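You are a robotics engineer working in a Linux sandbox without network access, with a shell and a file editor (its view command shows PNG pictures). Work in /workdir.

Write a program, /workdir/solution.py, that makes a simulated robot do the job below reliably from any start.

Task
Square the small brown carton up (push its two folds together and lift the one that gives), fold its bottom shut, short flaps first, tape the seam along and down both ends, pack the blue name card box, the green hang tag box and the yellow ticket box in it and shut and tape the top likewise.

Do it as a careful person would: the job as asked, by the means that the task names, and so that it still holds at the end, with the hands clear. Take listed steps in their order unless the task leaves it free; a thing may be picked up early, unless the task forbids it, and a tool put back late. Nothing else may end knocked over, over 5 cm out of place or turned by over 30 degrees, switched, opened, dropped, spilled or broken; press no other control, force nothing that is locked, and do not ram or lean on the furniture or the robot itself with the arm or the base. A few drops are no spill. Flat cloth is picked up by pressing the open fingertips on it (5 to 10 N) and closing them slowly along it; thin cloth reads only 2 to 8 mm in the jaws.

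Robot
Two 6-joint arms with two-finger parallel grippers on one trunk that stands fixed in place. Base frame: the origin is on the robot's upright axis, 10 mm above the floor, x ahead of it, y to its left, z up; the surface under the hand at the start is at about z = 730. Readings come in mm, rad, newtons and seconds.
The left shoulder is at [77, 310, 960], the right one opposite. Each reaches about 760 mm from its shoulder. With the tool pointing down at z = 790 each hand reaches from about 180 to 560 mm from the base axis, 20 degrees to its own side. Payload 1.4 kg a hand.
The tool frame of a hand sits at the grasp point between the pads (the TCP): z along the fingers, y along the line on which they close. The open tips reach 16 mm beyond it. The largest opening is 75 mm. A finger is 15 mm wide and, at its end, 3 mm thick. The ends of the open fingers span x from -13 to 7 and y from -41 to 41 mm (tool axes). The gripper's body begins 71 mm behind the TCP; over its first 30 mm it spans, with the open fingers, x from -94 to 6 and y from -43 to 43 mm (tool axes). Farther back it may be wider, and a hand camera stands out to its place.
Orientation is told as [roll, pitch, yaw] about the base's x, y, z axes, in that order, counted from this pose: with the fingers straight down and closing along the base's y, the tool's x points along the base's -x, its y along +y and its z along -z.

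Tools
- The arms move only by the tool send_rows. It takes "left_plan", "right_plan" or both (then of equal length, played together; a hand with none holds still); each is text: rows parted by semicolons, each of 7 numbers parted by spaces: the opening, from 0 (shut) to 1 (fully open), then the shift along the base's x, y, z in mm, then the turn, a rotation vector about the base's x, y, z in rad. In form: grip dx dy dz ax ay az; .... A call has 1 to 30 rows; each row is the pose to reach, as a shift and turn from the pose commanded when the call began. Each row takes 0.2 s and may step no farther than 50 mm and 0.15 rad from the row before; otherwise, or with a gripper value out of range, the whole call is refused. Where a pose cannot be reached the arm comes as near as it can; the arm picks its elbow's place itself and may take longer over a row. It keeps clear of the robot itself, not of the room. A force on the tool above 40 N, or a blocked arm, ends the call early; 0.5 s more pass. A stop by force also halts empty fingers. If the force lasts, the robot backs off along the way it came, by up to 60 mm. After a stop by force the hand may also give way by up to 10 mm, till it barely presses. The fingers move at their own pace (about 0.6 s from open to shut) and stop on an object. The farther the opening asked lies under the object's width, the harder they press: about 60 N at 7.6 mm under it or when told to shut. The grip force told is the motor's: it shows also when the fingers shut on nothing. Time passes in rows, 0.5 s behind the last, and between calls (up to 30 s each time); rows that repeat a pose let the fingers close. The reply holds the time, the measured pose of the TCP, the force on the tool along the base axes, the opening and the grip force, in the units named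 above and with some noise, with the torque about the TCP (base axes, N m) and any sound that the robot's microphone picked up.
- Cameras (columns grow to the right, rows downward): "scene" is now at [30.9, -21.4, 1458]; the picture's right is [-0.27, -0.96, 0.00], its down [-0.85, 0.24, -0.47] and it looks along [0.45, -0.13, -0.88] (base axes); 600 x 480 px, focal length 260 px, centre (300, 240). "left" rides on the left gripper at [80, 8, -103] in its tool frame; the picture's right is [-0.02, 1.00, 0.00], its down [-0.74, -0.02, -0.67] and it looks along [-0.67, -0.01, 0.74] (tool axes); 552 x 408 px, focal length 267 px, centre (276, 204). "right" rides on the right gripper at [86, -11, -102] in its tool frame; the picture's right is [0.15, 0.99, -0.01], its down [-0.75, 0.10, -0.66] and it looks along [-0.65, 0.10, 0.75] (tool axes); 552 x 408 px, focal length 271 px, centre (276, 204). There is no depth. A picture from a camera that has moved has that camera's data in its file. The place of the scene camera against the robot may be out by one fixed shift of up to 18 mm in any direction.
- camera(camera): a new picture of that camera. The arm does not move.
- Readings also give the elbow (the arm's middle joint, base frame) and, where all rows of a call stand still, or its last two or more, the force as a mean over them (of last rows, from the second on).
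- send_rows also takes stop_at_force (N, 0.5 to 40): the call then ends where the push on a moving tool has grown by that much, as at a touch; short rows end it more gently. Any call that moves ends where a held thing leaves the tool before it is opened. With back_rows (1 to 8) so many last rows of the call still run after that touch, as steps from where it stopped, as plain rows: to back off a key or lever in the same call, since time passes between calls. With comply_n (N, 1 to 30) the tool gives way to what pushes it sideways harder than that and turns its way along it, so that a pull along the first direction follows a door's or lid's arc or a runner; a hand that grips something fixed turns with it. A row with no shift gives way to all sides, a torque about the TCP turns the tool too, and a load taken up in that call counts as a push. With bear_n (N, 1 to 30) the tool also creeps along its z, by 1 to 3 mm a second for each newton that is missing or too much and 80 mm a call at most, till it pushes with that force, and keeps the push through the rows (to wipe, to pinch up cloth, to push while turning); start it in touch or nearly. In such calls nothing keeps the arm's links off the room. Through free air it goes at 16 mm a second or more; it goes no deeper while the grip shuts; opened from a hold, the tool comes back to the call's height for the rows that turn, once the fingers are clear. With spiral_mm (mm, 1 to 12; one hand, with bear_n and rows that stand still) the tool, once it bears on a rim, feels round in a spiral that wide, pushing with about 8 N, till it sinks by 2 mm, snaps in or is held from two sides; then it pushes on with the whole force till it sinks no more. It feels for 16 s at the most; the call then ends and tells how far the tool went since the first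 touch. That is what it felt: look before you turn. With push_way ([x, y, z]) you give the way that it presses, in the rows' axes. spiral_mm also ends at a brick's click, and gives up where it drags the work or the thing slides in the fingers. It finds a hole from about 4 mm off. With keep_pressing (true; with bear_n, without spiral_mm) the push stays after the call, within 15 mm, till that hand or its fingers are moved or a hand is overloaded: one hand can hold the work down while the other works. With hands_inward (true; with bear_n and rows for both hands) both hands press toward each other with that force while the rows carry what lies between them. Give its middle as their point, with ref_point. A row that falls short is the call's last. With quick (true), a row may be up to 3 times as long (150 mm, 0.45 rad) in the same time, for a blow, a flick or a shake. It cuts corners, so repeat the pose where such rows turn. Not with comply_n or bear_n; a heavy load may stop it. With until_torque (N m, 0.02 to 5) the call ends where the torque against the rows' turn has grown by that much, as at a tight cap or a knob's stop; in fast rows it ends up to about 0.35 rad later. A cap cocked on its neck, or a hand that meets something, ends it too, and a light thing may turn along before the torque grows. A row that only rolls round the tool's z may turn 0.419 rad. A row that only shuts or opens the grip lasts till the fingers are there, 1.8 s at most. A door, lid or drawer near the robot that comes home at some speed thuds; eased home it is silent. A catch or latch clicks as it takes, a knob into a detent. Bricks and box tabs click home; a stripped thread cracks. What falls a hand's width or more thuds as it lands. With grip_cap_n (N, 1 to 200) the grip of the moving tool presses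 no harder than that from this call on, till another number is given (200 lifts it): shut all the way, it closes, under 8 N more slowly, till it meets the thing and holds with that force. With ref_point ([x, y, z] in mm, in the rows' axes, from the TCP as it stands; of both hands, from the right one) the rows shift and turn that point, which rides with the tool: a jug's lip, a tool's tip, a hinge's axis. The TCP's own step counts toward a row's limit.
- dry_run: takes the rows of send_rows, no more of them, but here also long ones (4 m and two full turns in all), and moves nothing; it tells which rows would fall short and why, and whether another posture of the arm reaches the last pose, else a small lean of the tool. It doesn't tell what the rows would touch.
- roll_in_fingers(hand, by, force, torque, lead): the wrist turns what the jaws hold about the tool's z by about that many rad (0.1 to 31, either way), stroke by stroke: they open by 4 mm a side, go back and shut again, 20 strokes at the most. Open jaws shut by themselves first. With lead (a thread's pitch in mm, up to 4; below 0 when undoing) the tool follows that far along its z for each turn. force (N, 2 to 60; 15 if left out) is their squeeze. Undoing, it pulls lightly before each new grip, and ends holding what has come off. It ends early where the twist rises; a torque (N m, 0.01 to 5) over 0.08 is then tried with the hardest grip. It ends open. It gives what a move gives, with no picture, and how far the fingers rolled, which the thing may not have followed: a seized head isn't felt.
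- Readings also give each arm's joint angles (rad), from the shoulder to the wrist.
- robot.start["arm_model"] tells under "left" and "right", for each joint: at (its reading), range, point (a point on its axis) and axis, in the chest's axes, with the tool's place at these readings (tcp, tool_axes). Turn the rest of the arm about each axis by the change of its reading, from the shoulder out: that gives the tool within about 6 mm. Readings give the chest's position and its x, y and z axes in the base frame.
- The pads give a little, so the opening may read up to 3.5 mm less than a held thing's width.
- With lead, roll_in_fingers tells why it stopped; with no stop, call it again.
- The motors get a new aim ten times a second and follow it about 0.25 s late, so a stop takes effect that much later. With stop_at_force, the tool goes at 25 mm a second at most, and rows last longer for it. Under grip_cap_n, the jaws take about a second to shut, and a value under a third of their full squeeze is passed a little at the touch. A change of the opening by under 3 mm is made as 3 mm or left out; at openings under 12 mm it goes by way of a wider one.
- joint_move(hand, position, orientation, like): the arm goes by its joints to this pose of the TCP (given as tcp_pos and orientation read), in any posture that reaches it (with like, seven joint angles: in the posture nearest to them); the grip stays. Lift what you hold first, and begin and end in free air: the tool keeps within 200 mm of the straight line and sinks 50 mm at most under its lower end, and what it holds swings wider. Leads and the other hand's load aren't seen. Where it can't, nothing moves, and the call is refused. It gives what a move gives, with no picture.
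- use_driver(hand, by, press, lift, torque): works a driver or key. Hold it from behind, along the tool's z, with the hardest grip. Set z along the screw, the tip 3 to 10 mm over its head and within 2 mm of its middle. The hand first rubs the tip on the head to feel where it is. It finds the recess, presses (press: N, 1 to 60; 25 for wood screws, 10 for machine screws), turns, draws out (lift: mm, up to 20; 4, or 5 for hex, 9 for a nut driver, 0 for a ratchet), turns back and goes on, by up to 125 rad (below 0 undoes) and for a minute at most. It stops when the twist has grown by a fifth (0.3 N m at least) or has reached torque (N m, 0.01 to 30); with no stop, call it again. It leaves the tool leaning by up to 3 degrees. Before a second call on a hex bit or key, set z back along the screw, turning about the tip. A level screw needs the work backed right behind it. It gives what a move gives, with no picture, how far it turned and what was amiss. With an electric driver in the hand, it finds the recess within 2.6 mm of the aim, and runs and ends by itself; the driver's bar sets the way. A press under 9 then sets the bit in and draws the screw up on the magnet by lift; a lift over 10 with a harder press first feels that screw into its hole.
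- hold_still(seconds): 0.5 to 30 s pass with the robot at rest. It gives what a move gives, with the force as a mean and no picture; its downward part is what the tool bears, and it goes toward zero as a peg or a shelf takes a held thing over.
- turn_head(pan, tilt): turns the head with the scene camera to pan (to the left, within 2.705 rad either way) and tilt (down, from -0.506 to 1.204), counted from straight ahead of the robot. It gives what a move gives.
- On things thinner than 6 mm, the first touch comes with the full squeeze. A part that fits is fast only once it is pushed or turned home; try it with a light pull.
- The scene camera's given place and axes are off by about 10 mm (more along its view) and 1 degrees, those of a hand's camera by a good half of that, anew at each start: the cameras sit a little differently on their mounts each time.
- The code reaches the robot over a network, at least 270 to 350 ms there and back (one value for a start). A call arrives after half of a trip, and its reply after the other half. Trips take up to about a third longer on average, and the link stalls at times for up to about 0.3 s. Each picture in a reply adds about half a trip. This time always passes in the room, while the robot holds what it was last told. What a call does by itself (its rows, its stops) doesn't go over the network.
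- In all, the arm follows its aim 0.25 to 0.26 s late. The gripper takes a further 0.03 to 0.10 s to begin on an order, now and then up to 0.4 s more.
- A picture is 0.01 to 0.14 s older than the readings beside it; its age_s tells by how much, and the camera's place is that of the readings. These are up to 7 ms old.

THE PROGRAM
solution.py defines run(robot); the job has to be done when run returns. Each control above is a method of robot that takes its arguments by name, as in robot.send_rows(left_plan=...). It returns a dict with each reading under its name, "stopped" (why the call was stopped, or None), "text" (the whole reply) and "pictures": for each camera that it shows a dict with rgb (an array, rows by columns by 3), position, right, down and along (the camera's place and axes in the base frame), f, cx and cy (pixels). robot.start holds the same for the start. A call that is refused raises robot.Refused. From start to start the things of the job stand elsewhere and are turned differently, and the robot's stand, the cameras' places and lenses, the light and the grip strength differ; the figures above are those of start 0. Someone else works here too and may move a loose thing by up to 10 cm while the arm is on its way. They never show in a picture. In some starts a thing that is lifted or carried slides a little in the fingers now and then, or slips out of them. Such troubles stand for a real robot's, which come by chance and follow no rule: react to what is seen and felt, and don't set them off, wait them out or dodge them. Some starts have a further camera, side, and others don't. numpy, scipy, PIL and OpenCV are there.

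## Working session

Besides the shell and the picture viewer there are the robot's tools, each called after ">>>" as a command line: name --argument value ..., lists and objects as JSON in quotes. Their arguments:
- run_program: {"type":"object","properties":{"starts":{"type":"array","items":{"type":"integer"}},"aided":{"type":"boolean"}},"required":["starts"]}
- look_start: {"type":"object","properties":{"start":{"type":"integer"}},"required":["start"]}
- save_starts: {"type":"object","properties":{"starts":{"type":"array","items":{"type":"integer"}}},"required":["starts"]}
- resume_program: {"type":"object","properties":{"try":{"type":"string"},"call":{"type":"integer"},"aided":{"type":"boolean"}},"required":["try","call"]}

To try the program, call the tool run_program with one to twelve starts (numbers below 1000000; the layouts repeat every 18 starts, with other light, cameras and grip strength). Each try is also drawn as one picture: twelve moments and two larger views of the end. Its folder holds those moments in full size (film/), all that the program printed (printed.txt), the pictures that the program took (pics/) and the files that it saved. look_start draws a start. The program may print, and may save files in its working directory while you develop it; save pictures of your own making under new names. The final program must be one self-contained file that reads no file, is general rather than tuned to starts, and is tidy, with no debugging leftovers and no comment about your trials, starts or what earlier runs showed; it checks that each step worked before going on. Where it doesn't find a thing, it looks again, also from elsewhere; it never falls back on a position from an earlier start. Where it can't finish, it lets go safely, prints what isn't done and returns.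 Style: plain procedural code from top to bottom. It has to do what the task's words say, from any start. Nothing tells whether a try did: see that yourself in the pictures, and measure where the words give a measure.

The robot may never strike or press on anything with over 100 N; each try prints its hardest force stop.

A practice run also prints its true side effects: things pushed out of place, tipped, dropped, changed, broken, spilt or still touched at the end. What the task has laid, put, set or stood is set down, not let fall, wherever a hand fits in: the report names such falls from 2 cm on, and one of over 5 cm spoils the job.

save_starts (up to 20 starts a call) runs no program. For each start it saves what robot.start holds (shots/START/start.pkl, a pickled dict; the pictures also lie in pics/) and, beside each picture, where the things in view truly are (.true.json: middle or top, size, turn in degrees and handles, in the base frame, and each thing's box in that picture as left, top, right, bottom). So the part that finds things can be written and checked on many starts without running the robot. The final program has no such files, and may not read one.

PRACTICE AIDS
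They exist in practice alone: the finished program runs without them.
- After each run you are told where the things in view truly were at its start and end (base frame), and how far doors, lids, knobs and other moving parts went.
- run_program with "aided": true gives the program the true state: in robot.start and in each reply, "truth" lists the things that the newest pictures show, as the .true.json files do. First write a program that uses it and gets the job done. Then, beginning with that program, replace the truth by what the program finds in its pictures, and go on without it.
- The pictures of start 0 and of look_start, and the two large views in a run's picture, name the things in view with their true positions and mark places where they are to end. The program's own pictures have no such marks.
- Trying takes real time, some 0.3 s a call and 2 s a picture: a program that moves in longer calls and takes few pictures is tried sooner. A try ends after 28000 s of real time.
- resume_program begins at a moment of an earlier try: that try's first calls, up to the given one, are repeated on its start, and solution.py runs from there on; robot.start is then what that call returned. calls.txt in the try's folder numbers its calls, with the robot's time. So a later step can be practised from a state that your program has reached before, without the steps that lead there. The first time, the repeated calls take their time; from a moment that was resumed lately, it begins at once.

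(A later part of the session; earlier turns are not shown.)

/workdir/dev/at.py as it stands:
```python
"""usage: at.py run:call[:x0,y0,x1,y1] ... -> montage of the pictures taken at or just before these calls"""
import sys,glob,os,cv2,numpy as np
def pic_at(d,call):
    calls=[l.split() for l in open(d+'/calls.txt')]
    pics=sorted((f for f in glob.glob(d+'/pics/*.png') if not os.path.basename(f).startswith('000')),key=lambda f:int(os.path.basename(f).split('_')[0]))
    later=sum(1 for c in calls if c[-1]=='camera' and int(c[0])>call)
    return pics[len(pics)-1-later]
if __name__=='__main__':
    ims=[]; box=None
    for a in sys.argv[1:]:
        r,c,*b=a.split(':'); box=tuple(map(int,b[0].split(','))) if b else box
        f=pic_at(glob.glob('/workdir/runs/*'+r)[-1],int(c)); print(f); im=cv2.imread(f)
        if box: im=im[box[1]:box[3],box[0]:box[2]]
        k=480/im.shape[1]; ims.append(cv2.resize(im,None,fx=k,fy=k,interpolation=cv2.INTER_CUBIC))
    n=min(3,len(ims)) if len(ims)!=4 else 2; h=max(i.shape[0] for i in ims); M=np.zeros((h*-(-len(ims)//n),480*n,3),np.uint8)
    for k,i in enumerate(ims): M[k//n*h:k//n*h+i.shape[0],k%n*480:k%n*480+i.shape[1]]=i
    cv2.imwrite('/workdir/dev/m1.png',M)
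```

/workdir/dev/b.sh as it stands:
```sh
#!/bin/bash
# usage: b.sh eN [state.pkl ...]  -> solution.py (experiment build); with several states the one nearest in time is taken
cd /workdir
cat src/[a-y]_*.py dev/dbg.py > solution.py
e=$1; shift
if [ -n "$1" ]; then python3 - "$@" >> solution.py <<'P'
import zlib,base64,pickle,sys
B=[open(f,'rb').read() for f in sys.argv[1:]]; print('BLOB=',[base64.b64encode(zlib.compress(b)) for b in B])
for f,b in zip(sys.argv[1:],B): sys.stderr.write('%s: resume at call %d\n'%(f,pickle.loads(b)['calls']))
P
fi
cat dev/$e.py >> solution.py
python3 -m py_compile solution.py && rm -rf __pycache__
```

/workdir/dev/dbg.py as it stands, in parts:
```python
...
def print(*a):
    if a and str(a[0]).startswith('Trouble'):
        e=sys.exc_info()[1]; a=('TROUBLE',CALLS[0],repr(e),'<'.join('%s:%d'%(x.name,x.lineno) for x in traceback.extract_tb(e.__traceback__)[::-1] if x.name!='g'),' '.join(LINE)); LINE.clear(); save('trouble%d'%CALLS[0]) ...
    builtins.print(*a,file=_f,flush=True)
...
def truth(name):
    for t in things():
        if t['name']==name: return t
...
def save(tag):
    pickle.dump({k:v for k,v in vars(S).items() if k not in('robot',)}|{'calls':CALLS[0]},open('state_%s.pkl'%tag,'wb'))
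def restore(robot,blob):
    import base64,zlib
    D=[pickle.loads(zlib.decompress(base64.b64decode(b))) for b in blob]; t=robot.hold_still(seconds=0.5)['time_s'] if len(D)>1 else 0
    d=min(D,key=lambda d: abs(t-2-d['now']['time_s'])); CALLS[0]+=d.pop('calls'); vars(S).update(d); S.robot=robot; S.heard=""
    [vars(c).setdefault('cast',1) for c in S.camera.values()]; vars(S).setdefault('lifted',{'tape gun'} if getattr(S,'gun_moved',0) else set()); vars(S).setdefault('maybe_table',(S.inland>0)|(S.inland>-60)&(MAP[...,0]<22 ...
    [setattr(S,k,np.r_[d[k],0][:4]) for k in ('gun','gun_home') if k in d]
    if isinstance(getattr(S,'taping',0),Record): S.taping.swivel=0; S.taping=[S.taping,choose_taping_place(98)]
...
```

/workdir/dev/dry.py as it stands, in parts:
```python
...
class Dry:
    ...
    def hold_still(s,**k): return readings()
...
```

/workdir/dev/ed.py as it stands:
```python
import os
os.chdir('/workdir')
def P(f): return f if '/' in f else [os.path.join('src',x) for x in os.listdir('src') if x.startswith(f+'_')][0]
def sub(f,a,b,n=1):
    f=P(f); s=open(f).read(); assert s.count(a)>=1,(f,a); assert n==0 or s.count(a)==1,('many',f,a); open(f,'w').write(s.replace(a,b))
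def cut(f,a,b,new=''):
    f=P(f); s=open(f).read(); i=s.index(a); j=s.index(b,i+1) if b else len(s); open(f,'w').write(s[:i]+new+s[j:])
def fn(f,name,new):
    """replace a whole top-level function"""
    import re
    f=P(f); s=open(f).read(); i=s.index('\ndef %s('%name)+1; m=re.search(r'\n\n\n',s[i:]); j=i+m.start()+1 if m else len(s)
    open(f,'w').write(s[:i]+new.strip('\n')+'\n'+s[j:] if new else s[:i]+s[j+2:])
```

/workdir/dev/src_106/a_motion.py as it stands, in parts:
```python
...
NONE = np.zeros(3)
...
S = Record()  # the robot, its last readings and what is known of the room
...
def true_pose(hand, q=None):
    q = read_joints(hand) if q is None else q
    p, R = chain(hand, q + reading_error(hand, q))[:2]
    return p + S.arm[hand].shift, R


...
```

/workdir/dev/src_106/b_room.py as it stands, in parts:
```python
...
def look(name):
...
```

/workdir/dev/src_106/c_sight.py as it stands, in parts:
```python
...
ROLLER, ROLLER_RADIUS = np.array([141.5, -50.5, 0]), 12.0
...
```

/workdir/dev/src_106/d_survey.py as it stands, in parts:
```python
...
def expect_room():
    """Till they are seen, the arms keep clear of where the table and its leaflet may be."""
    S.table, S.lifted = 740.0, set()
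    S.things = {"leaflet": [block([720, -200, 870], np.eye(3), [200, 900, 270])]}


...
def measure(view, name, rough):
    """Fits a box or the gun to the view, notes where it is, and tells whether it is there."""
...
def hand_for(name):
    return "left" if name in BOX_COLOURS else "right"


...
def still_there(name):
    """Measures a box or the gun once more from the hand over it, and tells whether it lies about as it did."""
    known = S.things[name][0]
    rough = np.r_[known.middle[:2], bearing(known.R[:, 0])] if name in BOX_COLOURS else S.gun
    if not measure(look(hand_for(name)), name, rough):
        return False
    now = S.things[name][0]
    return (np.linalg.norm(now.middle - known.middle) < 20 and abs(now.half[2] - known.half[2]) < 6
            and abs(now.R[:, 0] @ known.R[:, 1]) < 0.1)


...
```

```bash
cd /workdir && python3 dev/at.py 107_start138:60 107_start138:58; grep -n "def in_sight" -A16 src/c_sight.py; grep -n "def fit(" -A45 src/c_sight.py;  cut -c1-130 runs/107_start142/out.txt | sed -n '/STEP 7/,/TROUBLE/p' | head -30
```

```text
/workdir/runs/107_start138/pics/078_left.png
/workdir/runs/107_start138/pics/076_left.png
13:def in_sight(view, points, margin=6):
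14-    """Which points lie in the picture and are not hidden by the robot."""
15-    pixels = project(view, points)
16-    rays = points - view.place
17-    length = np.linalg.norm(rays, axis=-1)
18-    seen = (rays @ view.axes[:, 2] > 40) & (pixels > 3).all(-1) & (pixels < np.array(view.rgb.shape[1::-1]) - 4).all(-1)
19-    for ball in np.vstack(view.arms):
20-        d = ball[:3] - view.place
21-        if d @ d > 75 ** 2:
22-            along = rays @ d / length
23-            seen &= (along < 0) | (along > length + ball[3]) | (d @ d - along ** 2 > (ball[3] + margin) ** 2)
24-    if view.place[2] > 880:
25-        seen &= view.place[0] + rays[..., 0] * np.minimum(1, (view.place[2] - 870) / np.maximum(-rays[..., 2], 1)) > 168
26-    return seen
27-
28-
29-def silhouette(view, solids):
91:def fit(views, model, start, spread, radii, signal=warmth):
92-    """Parameters, near the start, at which model(parameters) has the outline that the views show.
93-
94-    Also gives the share of the outline that is found where the model has it."""
95-    start, spread = np.array(start, float), np.array(spread, float)
96-
97-    def misses(z):
98-        solids = model(start + z * spread)
99-        return np.concatenate([np.sum((project(view, placed(solids, m.number, m.local)) - m.pixels) * m.normals, 1)
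100-                               for view, m in zip(views, matches)])
101-
102-    z = np.zeros(len(start))
103-    for radius in radii:
104-        solids = model(start + z * spread)
105-        matches = [match_outline(view, solids, radius, signal) for view in views]
106-        miss = misses(z)
107-        slope = np.column_stack([(misses(z + 0.01 * e) - miss) / 0.01 for e in np.eye(len(z))])
108-        change = np.zeros(len(z))
109-        for scale in np.linspace(radius, max(0.5, radius / 5), 6):
110-            weight = 1 / (1 + ((miss + slope @ change) / scale) ** 2) / (1.5 + scale) ** 2
111-            change = -np.linalg.solve(slope.T * weight @ slope + np.eye(len(z)), slope.T @ (weight * miss) + z)
112-        z = z + change
113-    return start + z * spread, np.sum(np.abs(misses(z)) < 1.5) / max(1, sum(m.expected for m in matches))
114-
115-
116-# ---------------------------------------------------------------- the carton's shape
117-# Carton axes: x along the long walls, y from the front wall to the back wall, z toward the bottom flaps.
118-
119-LENGTH, WIDTH, BOARD, FLAP = 220.0, 140.0, 3.5, 70.5
120-LONG_HALF, SHORT_HALF = 45.5, 42.0  # half the height of a long wall, of a short wall
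121-FLAT = 2 * DEG
122-BOTTOM, TOP = 0, 1
123-LYING, BOTTOM_UP, ON_END, TOP_UP = turn(np.pi / 2 * X), np.eye(3), turn(np.pi / 2 * Y), turn(np.pi * Y)
124-
125-
126-def carton_axes(carton):
127-    return turn(carton.yaw * Z) @ carton.stance
128-
129-
130-def panels(carton):
131-    """The carton resting on the table: for front, right, back and left in turn the wall, bottom flap and top flap."""
132-    a, b = LENGTH / 2 * X, WIDTH / 2 * heading(carton.shear)
133-    hinges = [-a - b, a - b, a + b, b - a, -a - b]
134-    parts = []
135-    for k in range(4):
136-        along, middle = unit(hinges[k + 1] - hinges[k]), (hinges[k] + hinges[k + 1]) / 2
STEP 7 taping the bottom call 227 t 637.6 cpu 52
  meas 229 r tape ok 0.54 [631 -494] 30 off [-8 3] 0 t0
  meas 231 r tape NO 0.22 [631 -494] 30 off [-8 3] 0 t0
GUN 231 (-72, 44, -1) 59.8
  meas 233 r tape ok 0.51 [634 -493] 30 off [-5 4] 0 t0
  meas 235 r tape NO 0.23 [634 -493] 30 off [-5 4] 0 t0
GUN 235 (-72, 44, -1) 59.8
  meas 237 r tape ok 0.58 [634 -493] 30 off [-5 4] -0 t0
  meas 239 r tape NO 0.22 [634 -493] 30 off [-5 4] -0 t0
GUN 239 (-72, 44, -1) 59.8
  meas 241 r tape ok 0.60 [634 -494] 30 off [-5 3] 0 t0
  meas 243 r tape NO 0.29 [634 -494] 30 off [-5 3] 0 t0
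GUN 243 (-72, 44, -1) 59.8
  meas 245 r tape ok 0.63 [633 -493] 30 off [-6 4] 0 t0
  meas 247 r tape NO 0.24 [633 -493] 30 off [-6 4] 0 t0
GUN 247 (-72, 44, -1) 59.8
  meas 249 r tape ok 0.61 [634 -493] 30 off [-5 4] 0 t0
  meas 251 r tape NO 0.30 [634 -493] 30 off [-5 4] 0 t0
GUN 251 (-72, 44, -1) 59.8
  meas 253 r tape ok 0.56 [634 -493] 30 off [-5 4] 0 t0
  meas 255 r tape NO 0.28 [634 -493] 30 off [-5 4] 0 t0
GUN 255 (-72, 44, -1) 59.8
  meas 257 r tape ok 0.53 [634 -493] 30 off [-5 4] -0 t0
  meas 259 r tape NO 0.20 [634 -493] 30 off [-5 4] -0 t0
GUN 259 (-72, 44, -1) 59.8
TROUBLE 259 Failed('the tape gun cannot be picked up') take_gun:2162<shut_and_tape:2407<carry_out:2557 
```

View /workdir/dev/m1.png

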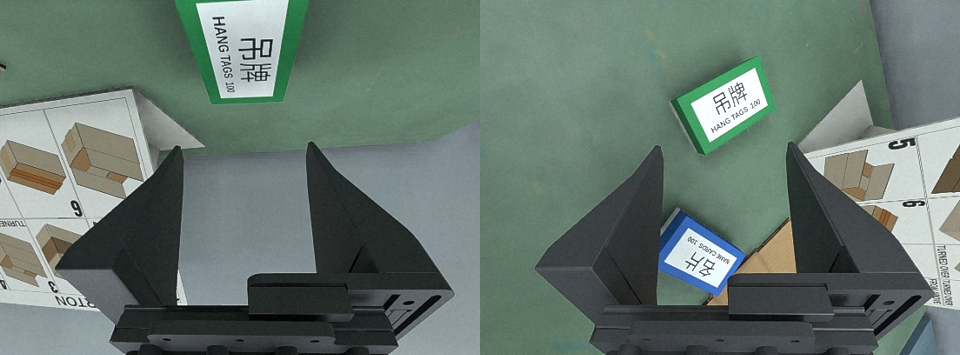

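```bash
cd /workdir && python3 - <<'P'
exec(open('/workdir/dev/ed.py').read())
sub('d','''    """Measures a box or the gun once more from the hand over it, and tells whether it lies about as it did."""''','''    """Measures a box or the gun once more from the hand over it, and tells whether it lies about as it did.

    This view can be a poor one. A place that it doubted before has since been borne out from elsewhere."""''')
sub('d','''    if not measure(look(hand_for(name)), name, rough):
        return False
    now =''','''    if not measure(look(hand_for(name)), name, rough):
        doubted, S.doubted = S.doubted, known.middle
        return np.linalg.norm(doubted - known.middle) < 10
    now =''')
sub('d','S.table, S.lifted = 740.0, set()','S.table, S.lifted, S.doubted = 740.0, set(), NONE')
sub('/workdir/dev/dbg.py',"vars(S.arm['left']).setdefault('widths'","vars(S).setdefault('doubted',NONE); vars(S.arm['left']).setdefault('widths'")
P
grep -E "^CAL|^T " runs/107_start127/out.txt; cut -c1-230 runs/107_start127/out.txt | sed -n '/STEP 7/,/not found/p' | grep -v "^NOTE.*heard: [rsn]" | head -40
```

```text
CAL 0.52 table 729.9 [-1 -1 -0 14 10 40][-3 -5 -1] [-2 1 2 10 12 -20][3 -2 2]
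T [433 39] [-4 1]
T [458 48] [-6 0]
STEP 7 taping the bottom call 276 t 757.5 cpu 54
  meas 278 r tape ok 0.66 [641 -534] -10 off [-7 2] 1 t0
  meas 280 r tape ok 0.42 [644 -538] -10 off [-4 -2] 1 t0
GUN 290 (-72, 22, -1) 21.8
  meas 295 r tape ok 0.70 [542 -507] 43 off [-4 -1] 1 t0
  meas 298 r tape ok 0.49 [538 -510] 42 off [-8 -4] -0 t0
GUN 308 (-52, 12, 1) 21.8
## 320 pushed True [-6 6 -1][3 -2 -15] C[427 -52 848] y-3 t90 bb=90 fb=90 lb=90 sh=87
  land False 373 f-126,-53 -120,-54 -120,-52 -120,-48 -121,-44 -121,-40 -121,-38R -121,-33 -121,-31R -121,-27 -120,-22 -120,-20 -120,-17 -120,-12R f-96,18 -91,17 -91,17 -90,17 -86,17 -85,17 | C[427 -51 848] y-3 t90 bb=90 fb=90 lb=
  land False 410 f-125,-46 -121,-45 -117,-43 -118,-36R -118,-35 -118,-30R -118,-26 -117,-23 -117,-19 -118,-16 -118,-6R f-89,26 -89,24 -88,24 -88,24 -87,24 -85,24 | C[427 -51 848] y-3 t90 bb=90 fb=90 lb=90 sh=87 [9 7 -11]
  land True 447 f-126,-36 -120,-36 -115,-34 -116,-28R -115,-27 -115,-22R -116,-20 -115,-16 -116,-7 -116,-7 -116,-6 -115,-5 -115,2R f-88,26 -88,25R | C[426 -50 848] y-3 t90 bb=90 fb=90 lb=90 sh=87 [9 6 -12]
  top 452 -40,26RRR | C[426 -50 848] y-3 t90 bb=90 fb=90 lb=90 sh=87 [9 5 -13]
  top 462 76,20RRRRRR | C[426 -50 848] y-3 t90 bb=90 fb=90 lb=90 sh=87 [18 8 -9]
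  land False 491 85,19 91,19R f132,-14 122,-10 119,-10 119,-11 119,-13 119,-17 | C[438 -53 848] y-1 t90 bb=90 fb=90 lb=90 sh=87 [14 11 -12]
  land False 528 f73,25 74,20 88,19 88,19 93,19 96,19 100,19 104,19 108,18 f124,-14 120,-14 116,-12 117,-16 116,-19 116,-23 | C[441 -54 848] y-1 t90 bb=90 fb=90 lb=90 sh=87 [13 11 -13]
  land False 561 f70,24 71,20 84,19 85,19 88,18 93,18 95,18 99,18 103,18 f121,-15 117,-15 117,-15 116,-19 117,-21 116,-24 | C[441 -54 848] y-1 t90 bb=90 fb=90 lb=90 sh=87 [13 11 -13]
TROUBLE 570 Failed('the tape does not stick on the near end') tape_near_end:2372<tape_seam:2389<shut_and_tape:2409<carry_out:2557 f67,25 68,22 85,21
NOTE 574 travel<set_down ['heard: thud', 'stopped in row 24 (right hand): the held thing left the tool; '] [-28 33 53 53 15 93]
RELAX 583 left travel<park
SEE 585 BOTTOM_UP [440 14] yaw 0 sh 86 0.70  | 
  meas 586 s tape NO 0.08 [773 -471] 156
  meas 587 s tape NO 0.08 [773 -474] 156
SEARCH 587
  meas 590 s tape NO 0.06 [782 -471] 152
  meas 593 s tape NO 0.08 [776 -480] 156
  meas 595 r tape NO 0.08 [0 0] 0
  meas 597 r tape NO 0.08 [0 0] 0
  meas 599 r tape NO 0.08 [0 0] 0 off [-898 581] 15 t174
  meas 601 r tape NO 0.08 [0 0] 0
  meas 604 l tape NO 0.08 [0 0] 0
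  meas 607 r tape NO 0.08 [0 0] 0
TROUBLE 607 Failed('the tape gun is not found') search:1276<look_round:1283<look_over:1290<take_gun:2156<shut_and_tape:2407<carry_out:2557 
```

```bash
cd /workdir && grep -E "^CAL|^T " runs/107_start135/out.txt; cut -c1-250 runs/107_start135/out.txt | sed -n '/STEP 7/,/no tape is seen/p' | grep -v "^NOTE.*heard: [rsn]" | sed 's/| .*\[/| [/' | head -50
```

```text
CAL 0.45 table 738.5 [2 -2 -1 12 22 5][3 -1 -1] [2 -1 5 -25 -11 -22][-4 8 7]
T [437 30] [-5 3]
T [450 56] [-6 0]
STEP 7 taping the bottom call 210 t 577.2 cpu 47
  meas 212 r tape ok 0.55 [523 -726] 40 off [-1 4] -0 t0
SWING_GUN 212
  meas 218 r tape ok 0.64 [503 -700] -3 off [2 3] 0 t0
  meas 220 r tape ok 0.62 [500 -699] -3 off [-1 4] 0 t0
GUN 226 (-72, 34, -1) 21.9
  meas 231 r tape ok 0.63 [452 -632] 26 off [2 3] -0 t0
  meas 234 r tape ok 0.54 [448 -634] 25 off [-2 1] -1 t0
GUN 242 (-52, 12, 1) 21.9
## 252 pushed True [-6 5 -5][2 -1 -13] C[425 -67 852] y-2 t90 bb=90 fb=90 lb=90 sh=88
  land True 287 f-120,-56 -115,-56 -114,-50 -114,-47R -114,-42 -114,-40R -114,-37 -114,-34 -114,-31 -115,-28 -114,-24 -114,-19R f-87,9 -89,7R | [-2 0 1]
  top 293 -38,9RRR | [-1 -2 -0]
  top 301 79,4RRRRRR | [1 -1 1]
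  land False 328 90,4R 93,4 98,3 101,4 104,4R f130,-28 127,-27 126,-27 125,-30 126,-32 126,-42SR | [-4 2 -3]
  land False 359 f78,8 77,4SR 89,4R 93,4 98,4 103,4R f129,-30 126,-30 125,-30 124,-32 124,-35 125,-39 | [-4 1 -3]
  land False 388 f76,8 77,4R 89,4R 91,4 96,4 101,4R f132,-32 129,-30 128,-30 128,-35 128,-37 128,-39 | [-1 1 -5]
TROUBLE 397 Failed('the tape does not stick on the near end') tape_near_end:2372<tape_seam:2389<shut_and_tape:2409<carry_out:2557 f79,11 79,7SR 91,7R
SEE 409 BOTTOM_UP [434 3] yaw -2 sh 88 0.67  | [427 -69 852] y-2 t90
  meas 412 r tape ok 0.70 [456 -633] 26 off [1 3] -0 t0
  meas 415 r tape ok 0.57 [454 -637] 25 off [-1 -1] -1 t0
GUN 422 (-52, 12, 1) 21.9
## 431 pushed True [-10 3 -4][3 -1 -8] C[434 -73 852] y-2 t90 bb=90 fb=90 ft=2 lb=90 sh=88
  land True 466 f-127,-54 -122,-56 -122,-52 -122,-48R -122,-46 -122,-44 -122,-37R -122,-36 -122,-28 -122,-25 -122,-24 -122,-21R f-90,10 -92,8R | [-2 -0 1]
  top 470 -43,9RRR | [-1 -0 -0]
  top 480 73,4RRRRR | [1 0 1]
  land False 509 83,4R 87,4 90,4 93,4 98,4R f123,-26 120,-26 119,-26 119,-30 119,-34 119,-38 | [-4 3 -3]
  land False 541 f70,8 70,4SR 84,4R 85,4 89,4 93,4 96,4R f123,-29 119,-29 119,-31 119,-33 119,-38 119,-39 | [-4 3 -3]
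  land True 567 f67,11R 68,8 83,8R 85,8 90,8 94,8 98,8 100,7R f127,-27 124,-27 124,-26R | [1 2 -6]
  cut 575 124,-32 124,-38 124,-41R | [4 -1 -8]
SEE 588 BOTTOM_UP [443 1] yaw -2 sh 90 0.60  | [434 -71 852] y-2 t90
TAPED 0.43
TROUBLE 589 Failed('no tape is seen on the seam') shut_and_tape:2414<carry_out:2557 
```

```bash
cd /workdir && for s in 134 139; do grep -E "^CAL|^T " runs/107_start$s/out.txt; cat runs/107_start$s/out.txt | sed -n '/STEP 15/,/TAPED/p' | grep -v "^NOTE.*heard: [rsn]\|meas" | sed 's/t90 .*\[/ [/' | cut -c1-260| head -20; done; grep -n "HOLDING_FORCE" src/*.py | head -3; sed -n '/^def fork/,$p' src/h_fold.py
```

```text
CAL 0.51 table 742.6 [2 -2 0 3 -5 21][5 3 3] [-1 -2 -1 -27 24 13][-6 -4 6]
T [394 -49] [-9 17]
T [412 -87] [-26 11]
STEP 15 taping the top call 511 t 1371.9 cpu 83
GUN 522 (-52, 12, 1) 21.9
## 534 pushed True [-8 6 -2][3 -2 -15] C[429 -23 785] y-29 t90 bt=90 ft=90 lt=90 rt=90 sh=89
  land False 575 f-119,-55 -114,-53 -114,-52 -114,-49 -114,-45 -114,-43 -114,-39 -114,-34 -114,-31 -114,-26 -114,-24 -114,-21 -114,-17 -113,-13 f-83,7 -85,6 -85,5 -84,6 -80,6 -77,6 | C[429 -23 785] y-29  [6 1 -1]
  land False 614 f-117,-54 -113,-56 -112,-54 -112,-50 -112,-46 -112,-42 -112,-39 -112,-35 -112,-30 -112,-27 -112,-23 -112,-20 -112,-16 -112,-11 f-82,7 -82,6 -82,6 -80,6 -80,6 -77,6 | C[429 -23 785] y-29  [6 1 -1]
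  land False 654 f-117,-52 -113,-53 -111,-52 -111,-49 -111,-46 -110,-41 -110,-38 -111,-35 -111,-31 -110,-27 -110,-22 -110,-20 -110,-16 -110,-12 f-81,8 -83,6 -83,6 -82,6 -79,6 -75,6 | C[429 -23 785] y-29  [6 1 -2]
TROUBLE 656 Failed('the tape does not stick on the far end') tape_far_end:2351<tape_seam:2379<shut_and_tape:2409<carry_out:2557 
SEE 666 TOP_UP [395 -84] yaw 151 sh 87 0.72  | C[429 -23 785] y-29 t90 bt=53 sh=89
GUN 678 (-52, 12, 1) 21.9
## 689 pushed True [-7 5 -2][3 -3 -15] C[429 -23 785] y-29 t90 bt=90 ft=90 lt=90 rt=90 sh=89
  land True 718 f-121,-55 -114,-54R -114,-52 -114,-49SR -115,-45 -115,-42R -115,-38 -114,-35 -115,-30 -114,-26 -114,-25R f-83,7 -83,5R | C[429 -23 785] y-29  [2 -1 -1]
  top 722 -35,6RR | C[429 -23 785] y-29  [3 -2 -1]
  top 730 79,5RRRRRR | C[429 -23 785] y-29  [3 1 -3]
  land True 749 88,5 92,5 95,5 100,5R f126,-30 122,-29R | C[429 -23 785] y-29  [-1 3 -6]
  cut 754 121,-35 122,-42R | C[429 -23 785] y-29  [3 2 -6]
NOTE 755 tape_seam<shut_and_tape ['right hand out of reach, : row 8 (row 8: the arm would meet the other arm; short by 9.0 mm and 0.017 rad)'] [84 -22 150 -31 -33 -32]
RELAX 764 right travel<set_down
SEE 770 TOP_UP [396 -84] yaw 151 sh 90 0.80  | C[429 -23 785] y-29 t90 bt=90 sh=89
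TAPED 1.00
CAL 0.49 table 746.4 [2 -2 -1 33 16 5][6 -2 -0] [-2 -4 0 -5 1 -17][-6 -3 5]
T [434 22] [-6 0]
T [444 48] [-5 0]
STEP 15 taping the top call 561 t 1454.5 cpu 81
GUN 574 (-52, 12, 1) 21.7
## 585 pushed True [-8 4 -4][3 -1 -14] C[443 108 788] y-8 t90 bt=90 ft=89 lt=90 rt=90 sh=89
  land False 630 f-123,-56 -118,-56 -118,-53 -118,-45 -118,-43 -118,-42 -118,-39 -118,-34 -118,-31 -118,-27 -118,-23 -118,-21 -118,-17 -117,-12 f-88,10 -88,9 -88,9 -87,9 -85,9 -83,9 | C[443 108 788] y-8  [10 13 -5]
  land False 670 f-122,-52 -118,-52 -117,-49 -117,-47 -117,-40 -117,-38 -117,-33 -117,-30 -117,-28 -117,-25 -117,-22 -116,-17 -116,-14 -116,-9 f-88,11 -89,9 -89,8 -87,9 -83,9 -79,9 | C[443 108 788] y-8  [10 13 -6]
  land False 710 f-122,-50 -118,-52 -115,-49 -115,-46 -115,-42 -115,-39 -115,-36 -115,-32 -115,-28 -115,-22 -115,-21 -115,-17 -114,-13 -114,-11 f-87,11 -88,8 -88,8 -87,9 -85,9 -82,9 | C[443 108 788] y-8  [9 13 -5]
TROUBLE 712 Failed('the tape does not stick on the far end') tape_far_end:2351<tape_seam:2379<shut_and_tape:2409<carry_out:2557 
SEE 726 TOP_UP [426 31] yaw 172 sh 92 0.60  | C[443 108 788] y-8 t90
GUN 740 (-52, 12, 1) 21.7
## 752 pushed True [-11 5 -4][3 -2 -14] C[443 108 788] y-8 t90 bt=90 ft=89 lt=90 rt=90 sh=89
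NOTE 754 carry_gun<tape_far_end ['stopped in row 23 (right hand): the held thing left the tool; '] [-33 51 71 73 5 25]
TROUBLE 756 Failed('the tape gun has slipped out of the hand') tape_far_end:2345<tape_seam:2379<shut_and_tape:2409<carry_out:2557 
LIMIT 758 free_hands<carry_out right [115 71 37 -7 83 92]
LIMIT 759 travel<set_down right [86 61 37 -6 76 28]
RELAX 767 left travel<park
SEE 769 TOP_UP [437 24] yaw 173 sh 91 0.70  | C[452 102 788] y-7 t90
GUN 782 (-52, 12, 1) 21.7
## 793 pushed True [-9 5 -4][3 -1 -12] C[452 102 788] y-7 t90 bt=90 ft=89 lt=90 rt=90 sh=89
  land True 823 f-124,-53 -119,-54R -119,-52 -119,-46SR -119,-43 -119,-42R -119,-38 -119,-34 -119,-29 -119,-26 -119,-22 -119,-21R f-88,8R -89,7R | C[451 102 788] y-7  [7 5 -4]
  top 829 -41,8RRR | C[451 102 788] y-7  [8 4 -5]
src/h_fold.py:5:HOLDING_FORCE = 19
src/h_fold.py:210:    move(left=changed(path[-1], place=where("left"), push=-HOLDING_FORCE * Z))
src/i_tape.py:375:    move(6, left=[steady, changed(steady, push=-HOLDING_FORCE * Z)])
def fork(middle, yaw, swivel, span, force):
    """The left fingertips on either side of the seam, the hand leaning back from the far end."""
    lean = heading(yaw - swivel)
    return aim(middle - 35 * heading(yaw), tool_axes(lean - 1.2 * Z, -lean), min(OPEN, span / np.cos(swivel)), -force * Z)


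def hold_long_flaps():
    """The left fingers, one on each long flap, press both shut and stay there."""
    k, yaw = facing(Y), wrap(S.carton.yaw, np.pi)
    across, path = heading(yaw + np.pi / 2), []
    for angle in (45, 55, 65, 75, 83, 90):
        place = on_flap(k, angle, 51)[0]
        aside = (place - S.carton.place) @ across
        path.append(fork(place - aside * across, yaw, S.taping[upper_end()].swivel, 2 * aside,
                         np.interp(angle, [45, 65, 90], [0.1, 11, 16])))
    travel(left=changed(path[0], 45 * Z, push=NONE))
    check_carton()
    settle("left", within=2)
    if not push_through({"left": path}, most=22):
        raise Failed("the long flaps do not shut")
    move(left=changed(path[-1], place=where("left"), push=-HOLDING_FORCE * Z))
    set_flaps([k, facing(-Y)], 90)
```

```bash
cd /workdir && cat > dev/e50.py <<'P'
def main(robot):
    S.now=robot.hold_still(seconds=0.5)
    V={c:look(c) for c in ('left','right','scene')}
    t=truth('red tape gun'); print(t); p,R=true_pose('right'); G=R@S.held.axes
    print('model centre',p+R@(S.held.roller-S.held.axes@ROLLER),'\naxes\n',G)
    pickle.dump((V,t,S.now['right_width']),open('views.pkl','wb')); save('x')
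P
dev/b.sh e50 runs/107_start134/state_held15.pkl; sed -n 29,90p src/c_sight.py
```

```text
def silhouette(view, solids):
    mask = np.zeros(view.rgb.shape[:2], np.uint8)
    for solid in solids:
        pixels = np.clip(project(view, corners(solid)), -3000, 3000)
        cv2.fillConvexPoly(mask, cv2.convexHull(np.round(pixels * 16).astype(np.int32)), 1, shift=4)
    return mask.astype(np.float32)


def outline(view, solids, spacing=6):
    """Points on the visible outline of the solids: solid's number, place in its axes, pixel, outward normal."""
    number, local, normals = [], [], []
    for i, solid in enumerate(solids):
        eye = (view.place - solid.middle) @ solid.R
        for axis, signs in EDGES:
            if np.sum(signs * eye > solid.half) == 1 and solid.half[axis] > 6:
                count = max(2, int(2 * solid.half[axis] / spacing))
                points = signs + np.outer(np.linspace(-1, 1, count + 2)[1:-1], np.eye(3)[axis])
                out = cross(np.eye(3)[axis], signs * solid.half - eye)
                out = (solid.R @ out * np.sign(out @ signs)) @ view.axes
                number += [i] * count
                local += list(points)
                normals += [unit(out[:2])] * count
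    number, local, normals = np.array(number), np.array(local), np.array(normals)
    points = placed(solids, number, local)
    pixels = project(view, points)
    beside = sample(silhouette(view, solids), pixels[:, None] + normals[:, None] * np.array([[2], [3.5], [6]]))
    keep = (beside.max(1) < 0.5) & in_sight(view, points)
    return number[keep], local[keep], pixels[keep], normals[keep]


def placed(solids, number, local):
    middle, R, half = (np.array([getattr(solid, key) for solid in solids])[number] for key in ("middle", "R", "half"))
    return middle + np.einsum("nij,nj->ni", R, local * half)


def warmth(view):
    """High on brown card; about zero on the table and on anything grey."""
    if not hasattr(view, "warmth"):
        rgb = cv2.GaussianBlur(view.rgb, (0, 0), 0.7) + 12
        view.warmth = np.log(rgb[..., 0] / rgb[..., 2]) * 0.75 + np.log(rgb[..., 0] / rgb[..., 1]) * 0.25
    return view.warmth


def match_outline(view, solids, radius, signal):
    """For each outline point, the place nearby where the signal falls most steeply outward."""
    number, local, pixels, normals = outline(view, solids)
    if not len(number):
        return Record(number=number, local=local, pixels=pixels, normals=normals, expected=0)
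    steps = np.arange(-radius - 3, radius + 3.1, 0.5)
    line = pixels[:, None] + normals[:, None] * steps[:, None]
    tangent = normals[:, None, ::-1] * [1, -1]
    profile = np.mean([sample(signal(view), line + k * tangent) for k in (-1.5, 0, 1.5)], 0)
    fall = -ndimage.gaussian_filter1d(profile, 2, axis=1, order=1)[:, 5:-5] * 7
    steps = steps[5:-5]
    best = 1 + (fall * (1 - 0.4 * (steps / radius) ** 2))[:, 1:-1].argmax(1)
    a, b, c = (fall[np.arange(len(best)), best + k] for k in (-1, 0, 1))
    good = (b > 0.12) & (b >= a) & (b >= c)
    found = pixels + normals * (steps[best] + 0.25 * (c - a) / np.maximum(2 * b - a - c, 1e-6))[:, None]
    return Record(number=number[good], local=local[good], pixels=found[good], normals=normals[good],
                  expected=len(number))

runs/107_start134/state_held15.pkl: resume at call 690
```

>>> resume_program --try "107_start134" --call 575 --aided true

```text
start 134: the program ran to its end; ended at 1506 s after 4 calls; force stops 0; side effects: small carton back top is still touched; small carton front top is still touched; order gun is still touched; picture: runs/108_start134/film.png
truly, at the start (base frame, mm): small brown carton middle [371.0, -106.0, 740.0], turned -82.0 degrees; blue name card box middle [249.0, 232.0, 756.0], turned -115.0 degrees; small brown carton inside top [332.0, -112.0, 811.0], turned -82.0 degrees; green hang tag box middle [436.0, 98.0, 756.0], turned 95.0 degrees; yellow ticket box middle [439.0, 277.0, 756.0], turned 11.0 degrees; small brown carton left bottom flap middle [288.0, -77.0, 746.0], turned to 0.0 degrees (shut 90.0, open 0.0); small brown carton left wall middle [365.0, -66.0, 746.0], turned to 2.0 degrees (shut 90.0, open 0.0); small brown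 carton front bottom flap middle [290.0, -118.0, 740.0], turned to 0.0 degrees (shut 90.0, open 0.0); small brown carton left top flap middle [442.0, -55.0, 746.0], turned to 0.0 degrees (shut 90.0, open 0.0); small brown carton front top flap middle [451.0, -94.0, 740.0], turned to 0.0 degrees (shut 90.0, open 0.0); small brown carton back bottom flap middle [310.0, -256.0, 749.0], turned to 0.0 degrees (shut 90.0, open 0.0); small brown carton back wall middle [391.0, -244.0, 749.0], turned to 178.0 degrees (shut 90.0, open 0.0); small brown carton back top flap middle [471.0, -233.0, 749.0], turned to 0.0 degrees (shut 90.0, open 0.0); leaflet middle [681.0, -78.0, 871.0], turned -79.0 degrees
truly, at the end (base frame, mm): small brown carton middle [429.0, -23.0, 785.0], turned -29.0 degrees; small brown carton left top flap middle [329.0, -49.0, 827.0], turned to 90.3 degrees (shut 90.0, open 0.0); small brown carton front top flap middle [412.0, -54.0, 831.0], turned to 90.4 degrees (shut 90.0, open 0.0); small brown carton back top flap middle [378.0, -118.0, 831.0], turned to 90.4 degrees (shut 90.0, open 0.0); red tape gun middle [475.0, -124.0, 995.0], turned -12.0 degrees; small brown carton left wall middle [297.0, -32.0, 785.0], turned to 89.1 degrees (shut 90.0, open 0.0); small brown carton back wall middle [361.0, -149.0, 785.0], turned to 90.9 degrees (shut 90.0, open 0.0); leaflet middle [681.0, -78.0, 871.0], turned -79.0 degrees
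truly, parts that move: small brown carton left bottom flap turns from 90 (shut) to 0 (open) degrees: 0 at the start, 0 to 158.7 on the way, 89.7 at the end; small brown carton left wall turns from 90 (shut) to 0 (open) degrees: 2 at the start, 2 to 135 on the way, 89.1 at the end; small brown carton front bottom flap turns from 90 (shut) to 0 (open) degrees: 0 at the start, -3.4 to 90.4 on the way, 90 at the end; small brown carton left top flap turns from 90 (shut) to 0 (open) degrees: 0 at the start, -1.9 to 155.6 on the way, 90.3 at the end; small brown carton front top flap turns from 90 (shut) to 0 (open) degrees: 0 at the start, -2.1 to 90.4 on the way, 90.4 at the end; small brown carton back bottom flap turns from 90 (shut) to 0 (open) degrees: 0 at the start, -3.5 to 90.4 on the way, 90 at the end; small brown carton back wall turns from 90 (shut) to 0 (open) degrees: 178 at the start, 45 to 178 on the way, 90.9 at the end; small brown carton back top flap turns from 90 (shut) to 0 (open) degrees: 0 at the start, -2.2 to 90.4 on the way, 90.4 at the end
```

>>> resume_program --try "107_start134" --call 718 --aided true

```text
start 134: the program ran to its end; ended at 1787 s after 4 calls; force stops 0; side effects: small carton back top is still touched; small carton front top is still touched; order gun is still touched; picture: runs/109_start134/film.png
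truly, at the start (base frame, mm): small brown carton middle [371.0, -106.0, 740.0], turned -82.0 degrees; blue name card box middle [249.0, 232.0, 756.0], turned -115.0 degrees; small brown carton inside top [332.0, -112.0, 811.0], turned -82.0 degrees; green hang tag box middle [436.0, 98.0, 756.0], turned 95.0 degrees; yellow ticket box middle [439.0, 277.0, 756.0], turned 11.0 degrees; small brown carton left bottom flap middle [288.0, -77.0, 746.0], turned to 0.0 degrees (shut 90.0, open 0.0); small brown carton left wall middle [365.0, -66.0, 746.0], turned to 2.0 degrees (shut 90.0, open 0.0); small brown carton front bottom flap middle [290.0, -118.0, 740.0], turned to 0.0 degrees (shut 90.0, open 0.0); small brown carton left top flap middle [442.0, -55.0, 746.0], turned to 0.0 degrees (shut 90.0, open 0.0); small brown carton front top flap middle [451.0, -94.0, 740.0], turned to 0.0 degrees (shut 90.0, open 0.0); small brown carton back bottom flap middle [310.0, -256.0, 749.0], turned to 0.0 degrees (shut 90.0, open 0.0); small brown carton back wall middle [391.0, -244.0, 749.0], turned to 178.0 degrees (shut 90.0, open 0.0); small brown carton back top flap middle [471.0, -233.0, 749.0], turned to 0.0 degrees (shut 90.0, open 0.0); leaflet middle [681.0, -78.0, 871.0], turned -79.0 degrees
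truly, at the end (base frame, mm): small brown carton middle [429.0, -23.0, 785.0], turned -29.0 degrees; small brown carton left top flap middle [328.0, -49.0, 827.0], turned to 90.1 degrees (shut 90.0, open 0.0); small brown carton front top flap middle [411.0, -54.0, 831.0], turned to 90.3 degrees (shut 90.0, open 0.0); small brown carton back top flap middle [378.0, -118.0, 831.0], turned to 90.4 degrees (shut 90.0, open 0.0); red tape gun middle [477.0, -128.0, 995.0], turned -16.0 degrees; small brown carton left wall middle [297.0, -32.0, 785.0], turned to 89.0 degrees (shut 90.0, open 0.0); small brown carton back wall middle [361.0, -149.0, 785.0], turned to 91.0 degrees (shut 90.0, open 0.0); leaflet middle [681.0, -78.0, 871.0], turned -79.0 degrees
truly, parts that move: small brown carton left bottom flap turns from 90 (shut) to 0 (open) degrees: 0 at the start, 0 to 0 on the way, 0 at the end; small brown carton left wall turns from 90 (shut) to 0 (open) degrees: 2 at the start, 2 to 89.1 on the way, 89 at the end; small brown carton front bottom flap turns from 90 (shut) to 0 (open) degrees: 0 at the start, 0 to 0 on the way, 0 at the end; small brown carton left top flap turns from 90 (shut) to 0 (open) degrees: 0 at the start, 0 to 90.4 on the way, 90.1 at the end; small brown carton front top flap turns from 90 (shut) to 0 (open) degrees: 0 at the start, 0 to 90.4 on the way, 90.3 at the end; small brown carton back bottom flap turns from 90 (shut) to 0 (open) degrees: 0 at the start, 0 to 0 on the way, 0 at the end; small brown carton back wall turns from 90 (shut) to 0 (open) degrees: 178 at the start, 90.9 to 178 on the way, 91 at the end; small brown carton back top flap turns from 90 (shut) to 0 (open) degrees: 0 at the start, 0 to 90.4 on the way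, 90.4 at the end
```

```bash
cd /workdir && cat runs/108_start134/out.txt runs/109_start134/out.txt | cut -c1-600; python3 - <<'P'
import glob,cv2,numpy as np
rows=[]
for r in ('108','109'):
    fs=sorted(f for f in glob.glob(f'/workdir/runs/{r}_start134/pics/*.png') if '/000' not in f); print(fs)
    rows.append(np.hstack([cv2.imread([f for f in fs if c in f][-1]) for c in ('left','right')]))
cv2.imwrite('/workdir/dev/m1.png',np.vstack(rows))
P
```

```text
{'name': 'red tape gun', 'centre': [475.0, -124.0, 995.0], 'size': [307.0, 125.0, 58.0], 'yaw': -12.0, 'tilt': 96, 'foot_top_z': [828.0, 1163.0], 'handles': [[430.0, -109.0, 1078.0]]}
model centre [ 469.2  -125.28  996.35] 
axes
 [[ 0.25  0.84 -0.49]
 [-0.14 -0.47 -0.87]
 [-0.96  0.28  0.  ]]
{'name': 'red tape gun', 'centre': [477.0, -128.0, 995.0], 'size': [307.0, 125.0, 58.0], 'yaw': -16.0, 'tilt': 94, 'foot_top_z': [828.0, 1162.0], 'handles': [[433.0, -111.0, 1078.0]]}
model centre [ 474.02 -128.95  995.85] 
axes
 [[ 0.26  0.83 -0.49]
 [-0.14 -0.47 -0.87]
 [-0.96  0.29 -0.  ]]
['/workdir/runs/108_start134/pics/637_left.png', '/workdir/runs/108_start134/pics/638_right.png', '/workdir/runs/108_start134/pics/639_scene.png']
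['/workdir/runs/109_start134/pics/785_left.png', '/workdir/runs/109_start134/pics/786_right.png', '/workdir/runs/109_start134/pics/787_scene.png']
```

View /workdir/dev/m1.png

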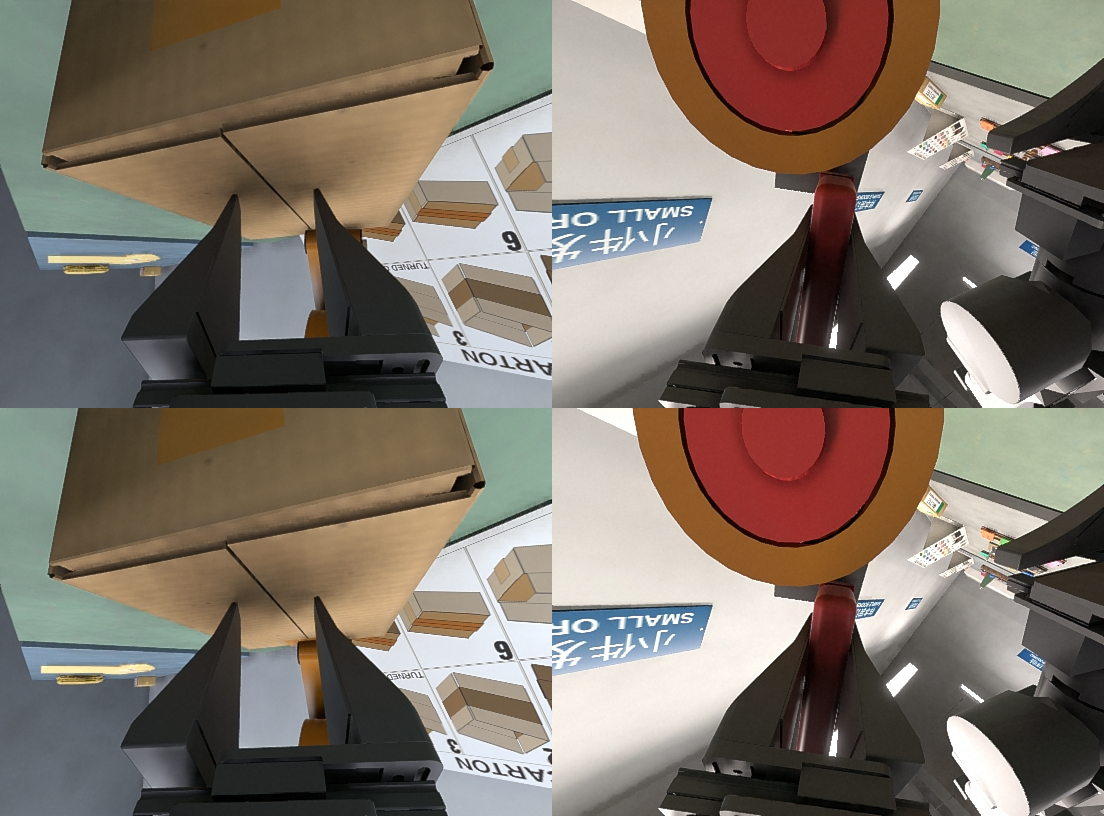

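```bash
cd /workdir && python3 - <<'P'
import glob,cv2,numpy as np
fs=sorted(glob.glob('/workdir/runs/107_start*/ends_*.png')); ims=[]
for f in fs:
    im=cv2.imread(f); im=cv2.resize(im,None,fx=.45,fy=.36,interpolation=cv2.INTER_AREA); cv2.putText(im,f.split('start')[1][:-4],(4,14),0,.45,(255,255,255),1); ims.append(im)
if len(ims)%2: ims.append(ims[0]*0)
cv2.imwrite('/workdir/dev/m1.png',np.vstack([np.hstack(ims[i:i+2]) for i in range(0,len(ims),2)]))
P
cat dev/off.py
```

```text
"""offline helper: loads src parts into one namespace"""
import glob,pickle,json,sys
for f in sorted(glob.glob('/workdir/src/[a-y]_*.py')): exec(compile(open(f).read(),f,'exec'))
np.set_printoptions(precision=2,suppress=True,linewidth=200)
class Fake:
    def __init__(s,st): s.start=st
    def camera(s,camera): return s.start
def load_start(i):
    st=pickle.load(open(f'/workdir/shots/{i}/start.pkl','rb')); wake(Fake(st)); learn_cameras(); S.table=740; S.things={}
    T={}
    for f in glob.glob(f'/workdir/shots/{i}/pics/*.true.json'):
        for t in json.load(open(f))['things']: T[t['name']]=t
    return T
def tile(ims,cols,out='/workdir/dev/m1.png',scale=1):
    ims=[cv2.resize(np.clip(i,0,255).astype(np.uint8),None,fx=scale,fy=scale,interpolation=cv2.INTER_AREA if scale<1 else cv2.INTER_CUBIC) for i in ims]
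    ims=[i if i.ndim==3 else np.dstack([i]*3) for i in ims]
    h=max(i.shape[0] for i in ims); w=max(i.shape[1] for i in ims); M=np.zeros((h*((len(ims)+cols-1)//cols),w*cols,3),np.uint8)
    for k,i in enumerate(ims): M[k//cols*h:k//cols*h+i.shape[0],k%cols*w:k%cols*w+i.shape[1]]=i
    cv2.imwrite(out,M[...,::-1])
def draw(im,v,solids,col=(255,0,0),k=1):
    for s in solids:
        cv2.polylines(im,[cv2.convexHull(np.round(((project(v,corners(s))+0.5)*k-0.5)*16).astype(np.int32))],True,col,1,cv2.LINE_AA,4)
def load_views(d):
    load_start(0); V,T,S.camera=pickle.load(open(d+'/views.pkl','rb'))
    for _,v in V: v.rgb=v.rgb.astype(np.float32)
    return V,T
def load_state(f):
    load_start(0); d=pickle.load(open(f,'rb')); d.pop('calls'); vars(S).update(d)
    vars(S).setdefault('lifted',set())
    for k in ('gun','gun_home'):
        if k in d: setattr(S,k,np.r_[d[k],0][:4])
    if 'inland' in d and 'maybe_table' not in d: S.maybe_table=(S.inland>0)|(S.inland>-60)&(MAP[...,0]<225)
    for c in S.camera.values(): vars(c).setdefault('cast',1)
    for a in S.arm.values(): a.carried=np.reshape(a.carried,(-1,4))
    if hasattr(S,'carton'): vars(S.carton).setdefault('taped',())
    if hasattr(getattr(S,'carton',0),'turns'): S.carton.stance=turn((1-S.carton.turns)*np.pi/2*X); del S.carton.turns
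def load_pic(f,name='scene',joints=None):
    j=json.load(open(f[:-4]+'.json')); j['rgb']=cv2.imread(f)[...,::-1]; return j
def view_of(f,name='scene'):
    p=load_pic(f); S.robot=Fake({'pictures':{name:p}}); v=look(name); v.arms=[np.zeros((1,4))]; return v
def hand_view(f):
    name='left' if 'left' in f else 'right'; p=load_pic(f); c=S.camera[name]; R=picture_axes(p)@c.axes.T; t=np.array(p['position'])-R@c.place
    v=view_of(f,name); v.joints=joints_for(name,t,R); v.arms=[balls(name,v.joints+S.arm[name].offset,75)]; return located(v)
def rectified(v,o,a,b,ra,rb,k=3):
    A,B=np.meshgrid(np.arange(*ra,1/k),np.arange(*rb,1/k)); im=np.clip(sample(v.rgb,project(v,o+A[...,None]*a+B[...,None]*b)),0,255).astype(np.uint8).copy()
    for x in range(int(np.ceil(ra[0]/10))*10,ra[1],10):
        u=int((x-ra[0])*k); cv2.line(im,(u,0),(u,8),(255,255,255))
        if x%20==0: cv2.putText(im,str(x),(u-10,20),0,0.35,(255,255,255))
    return im
```

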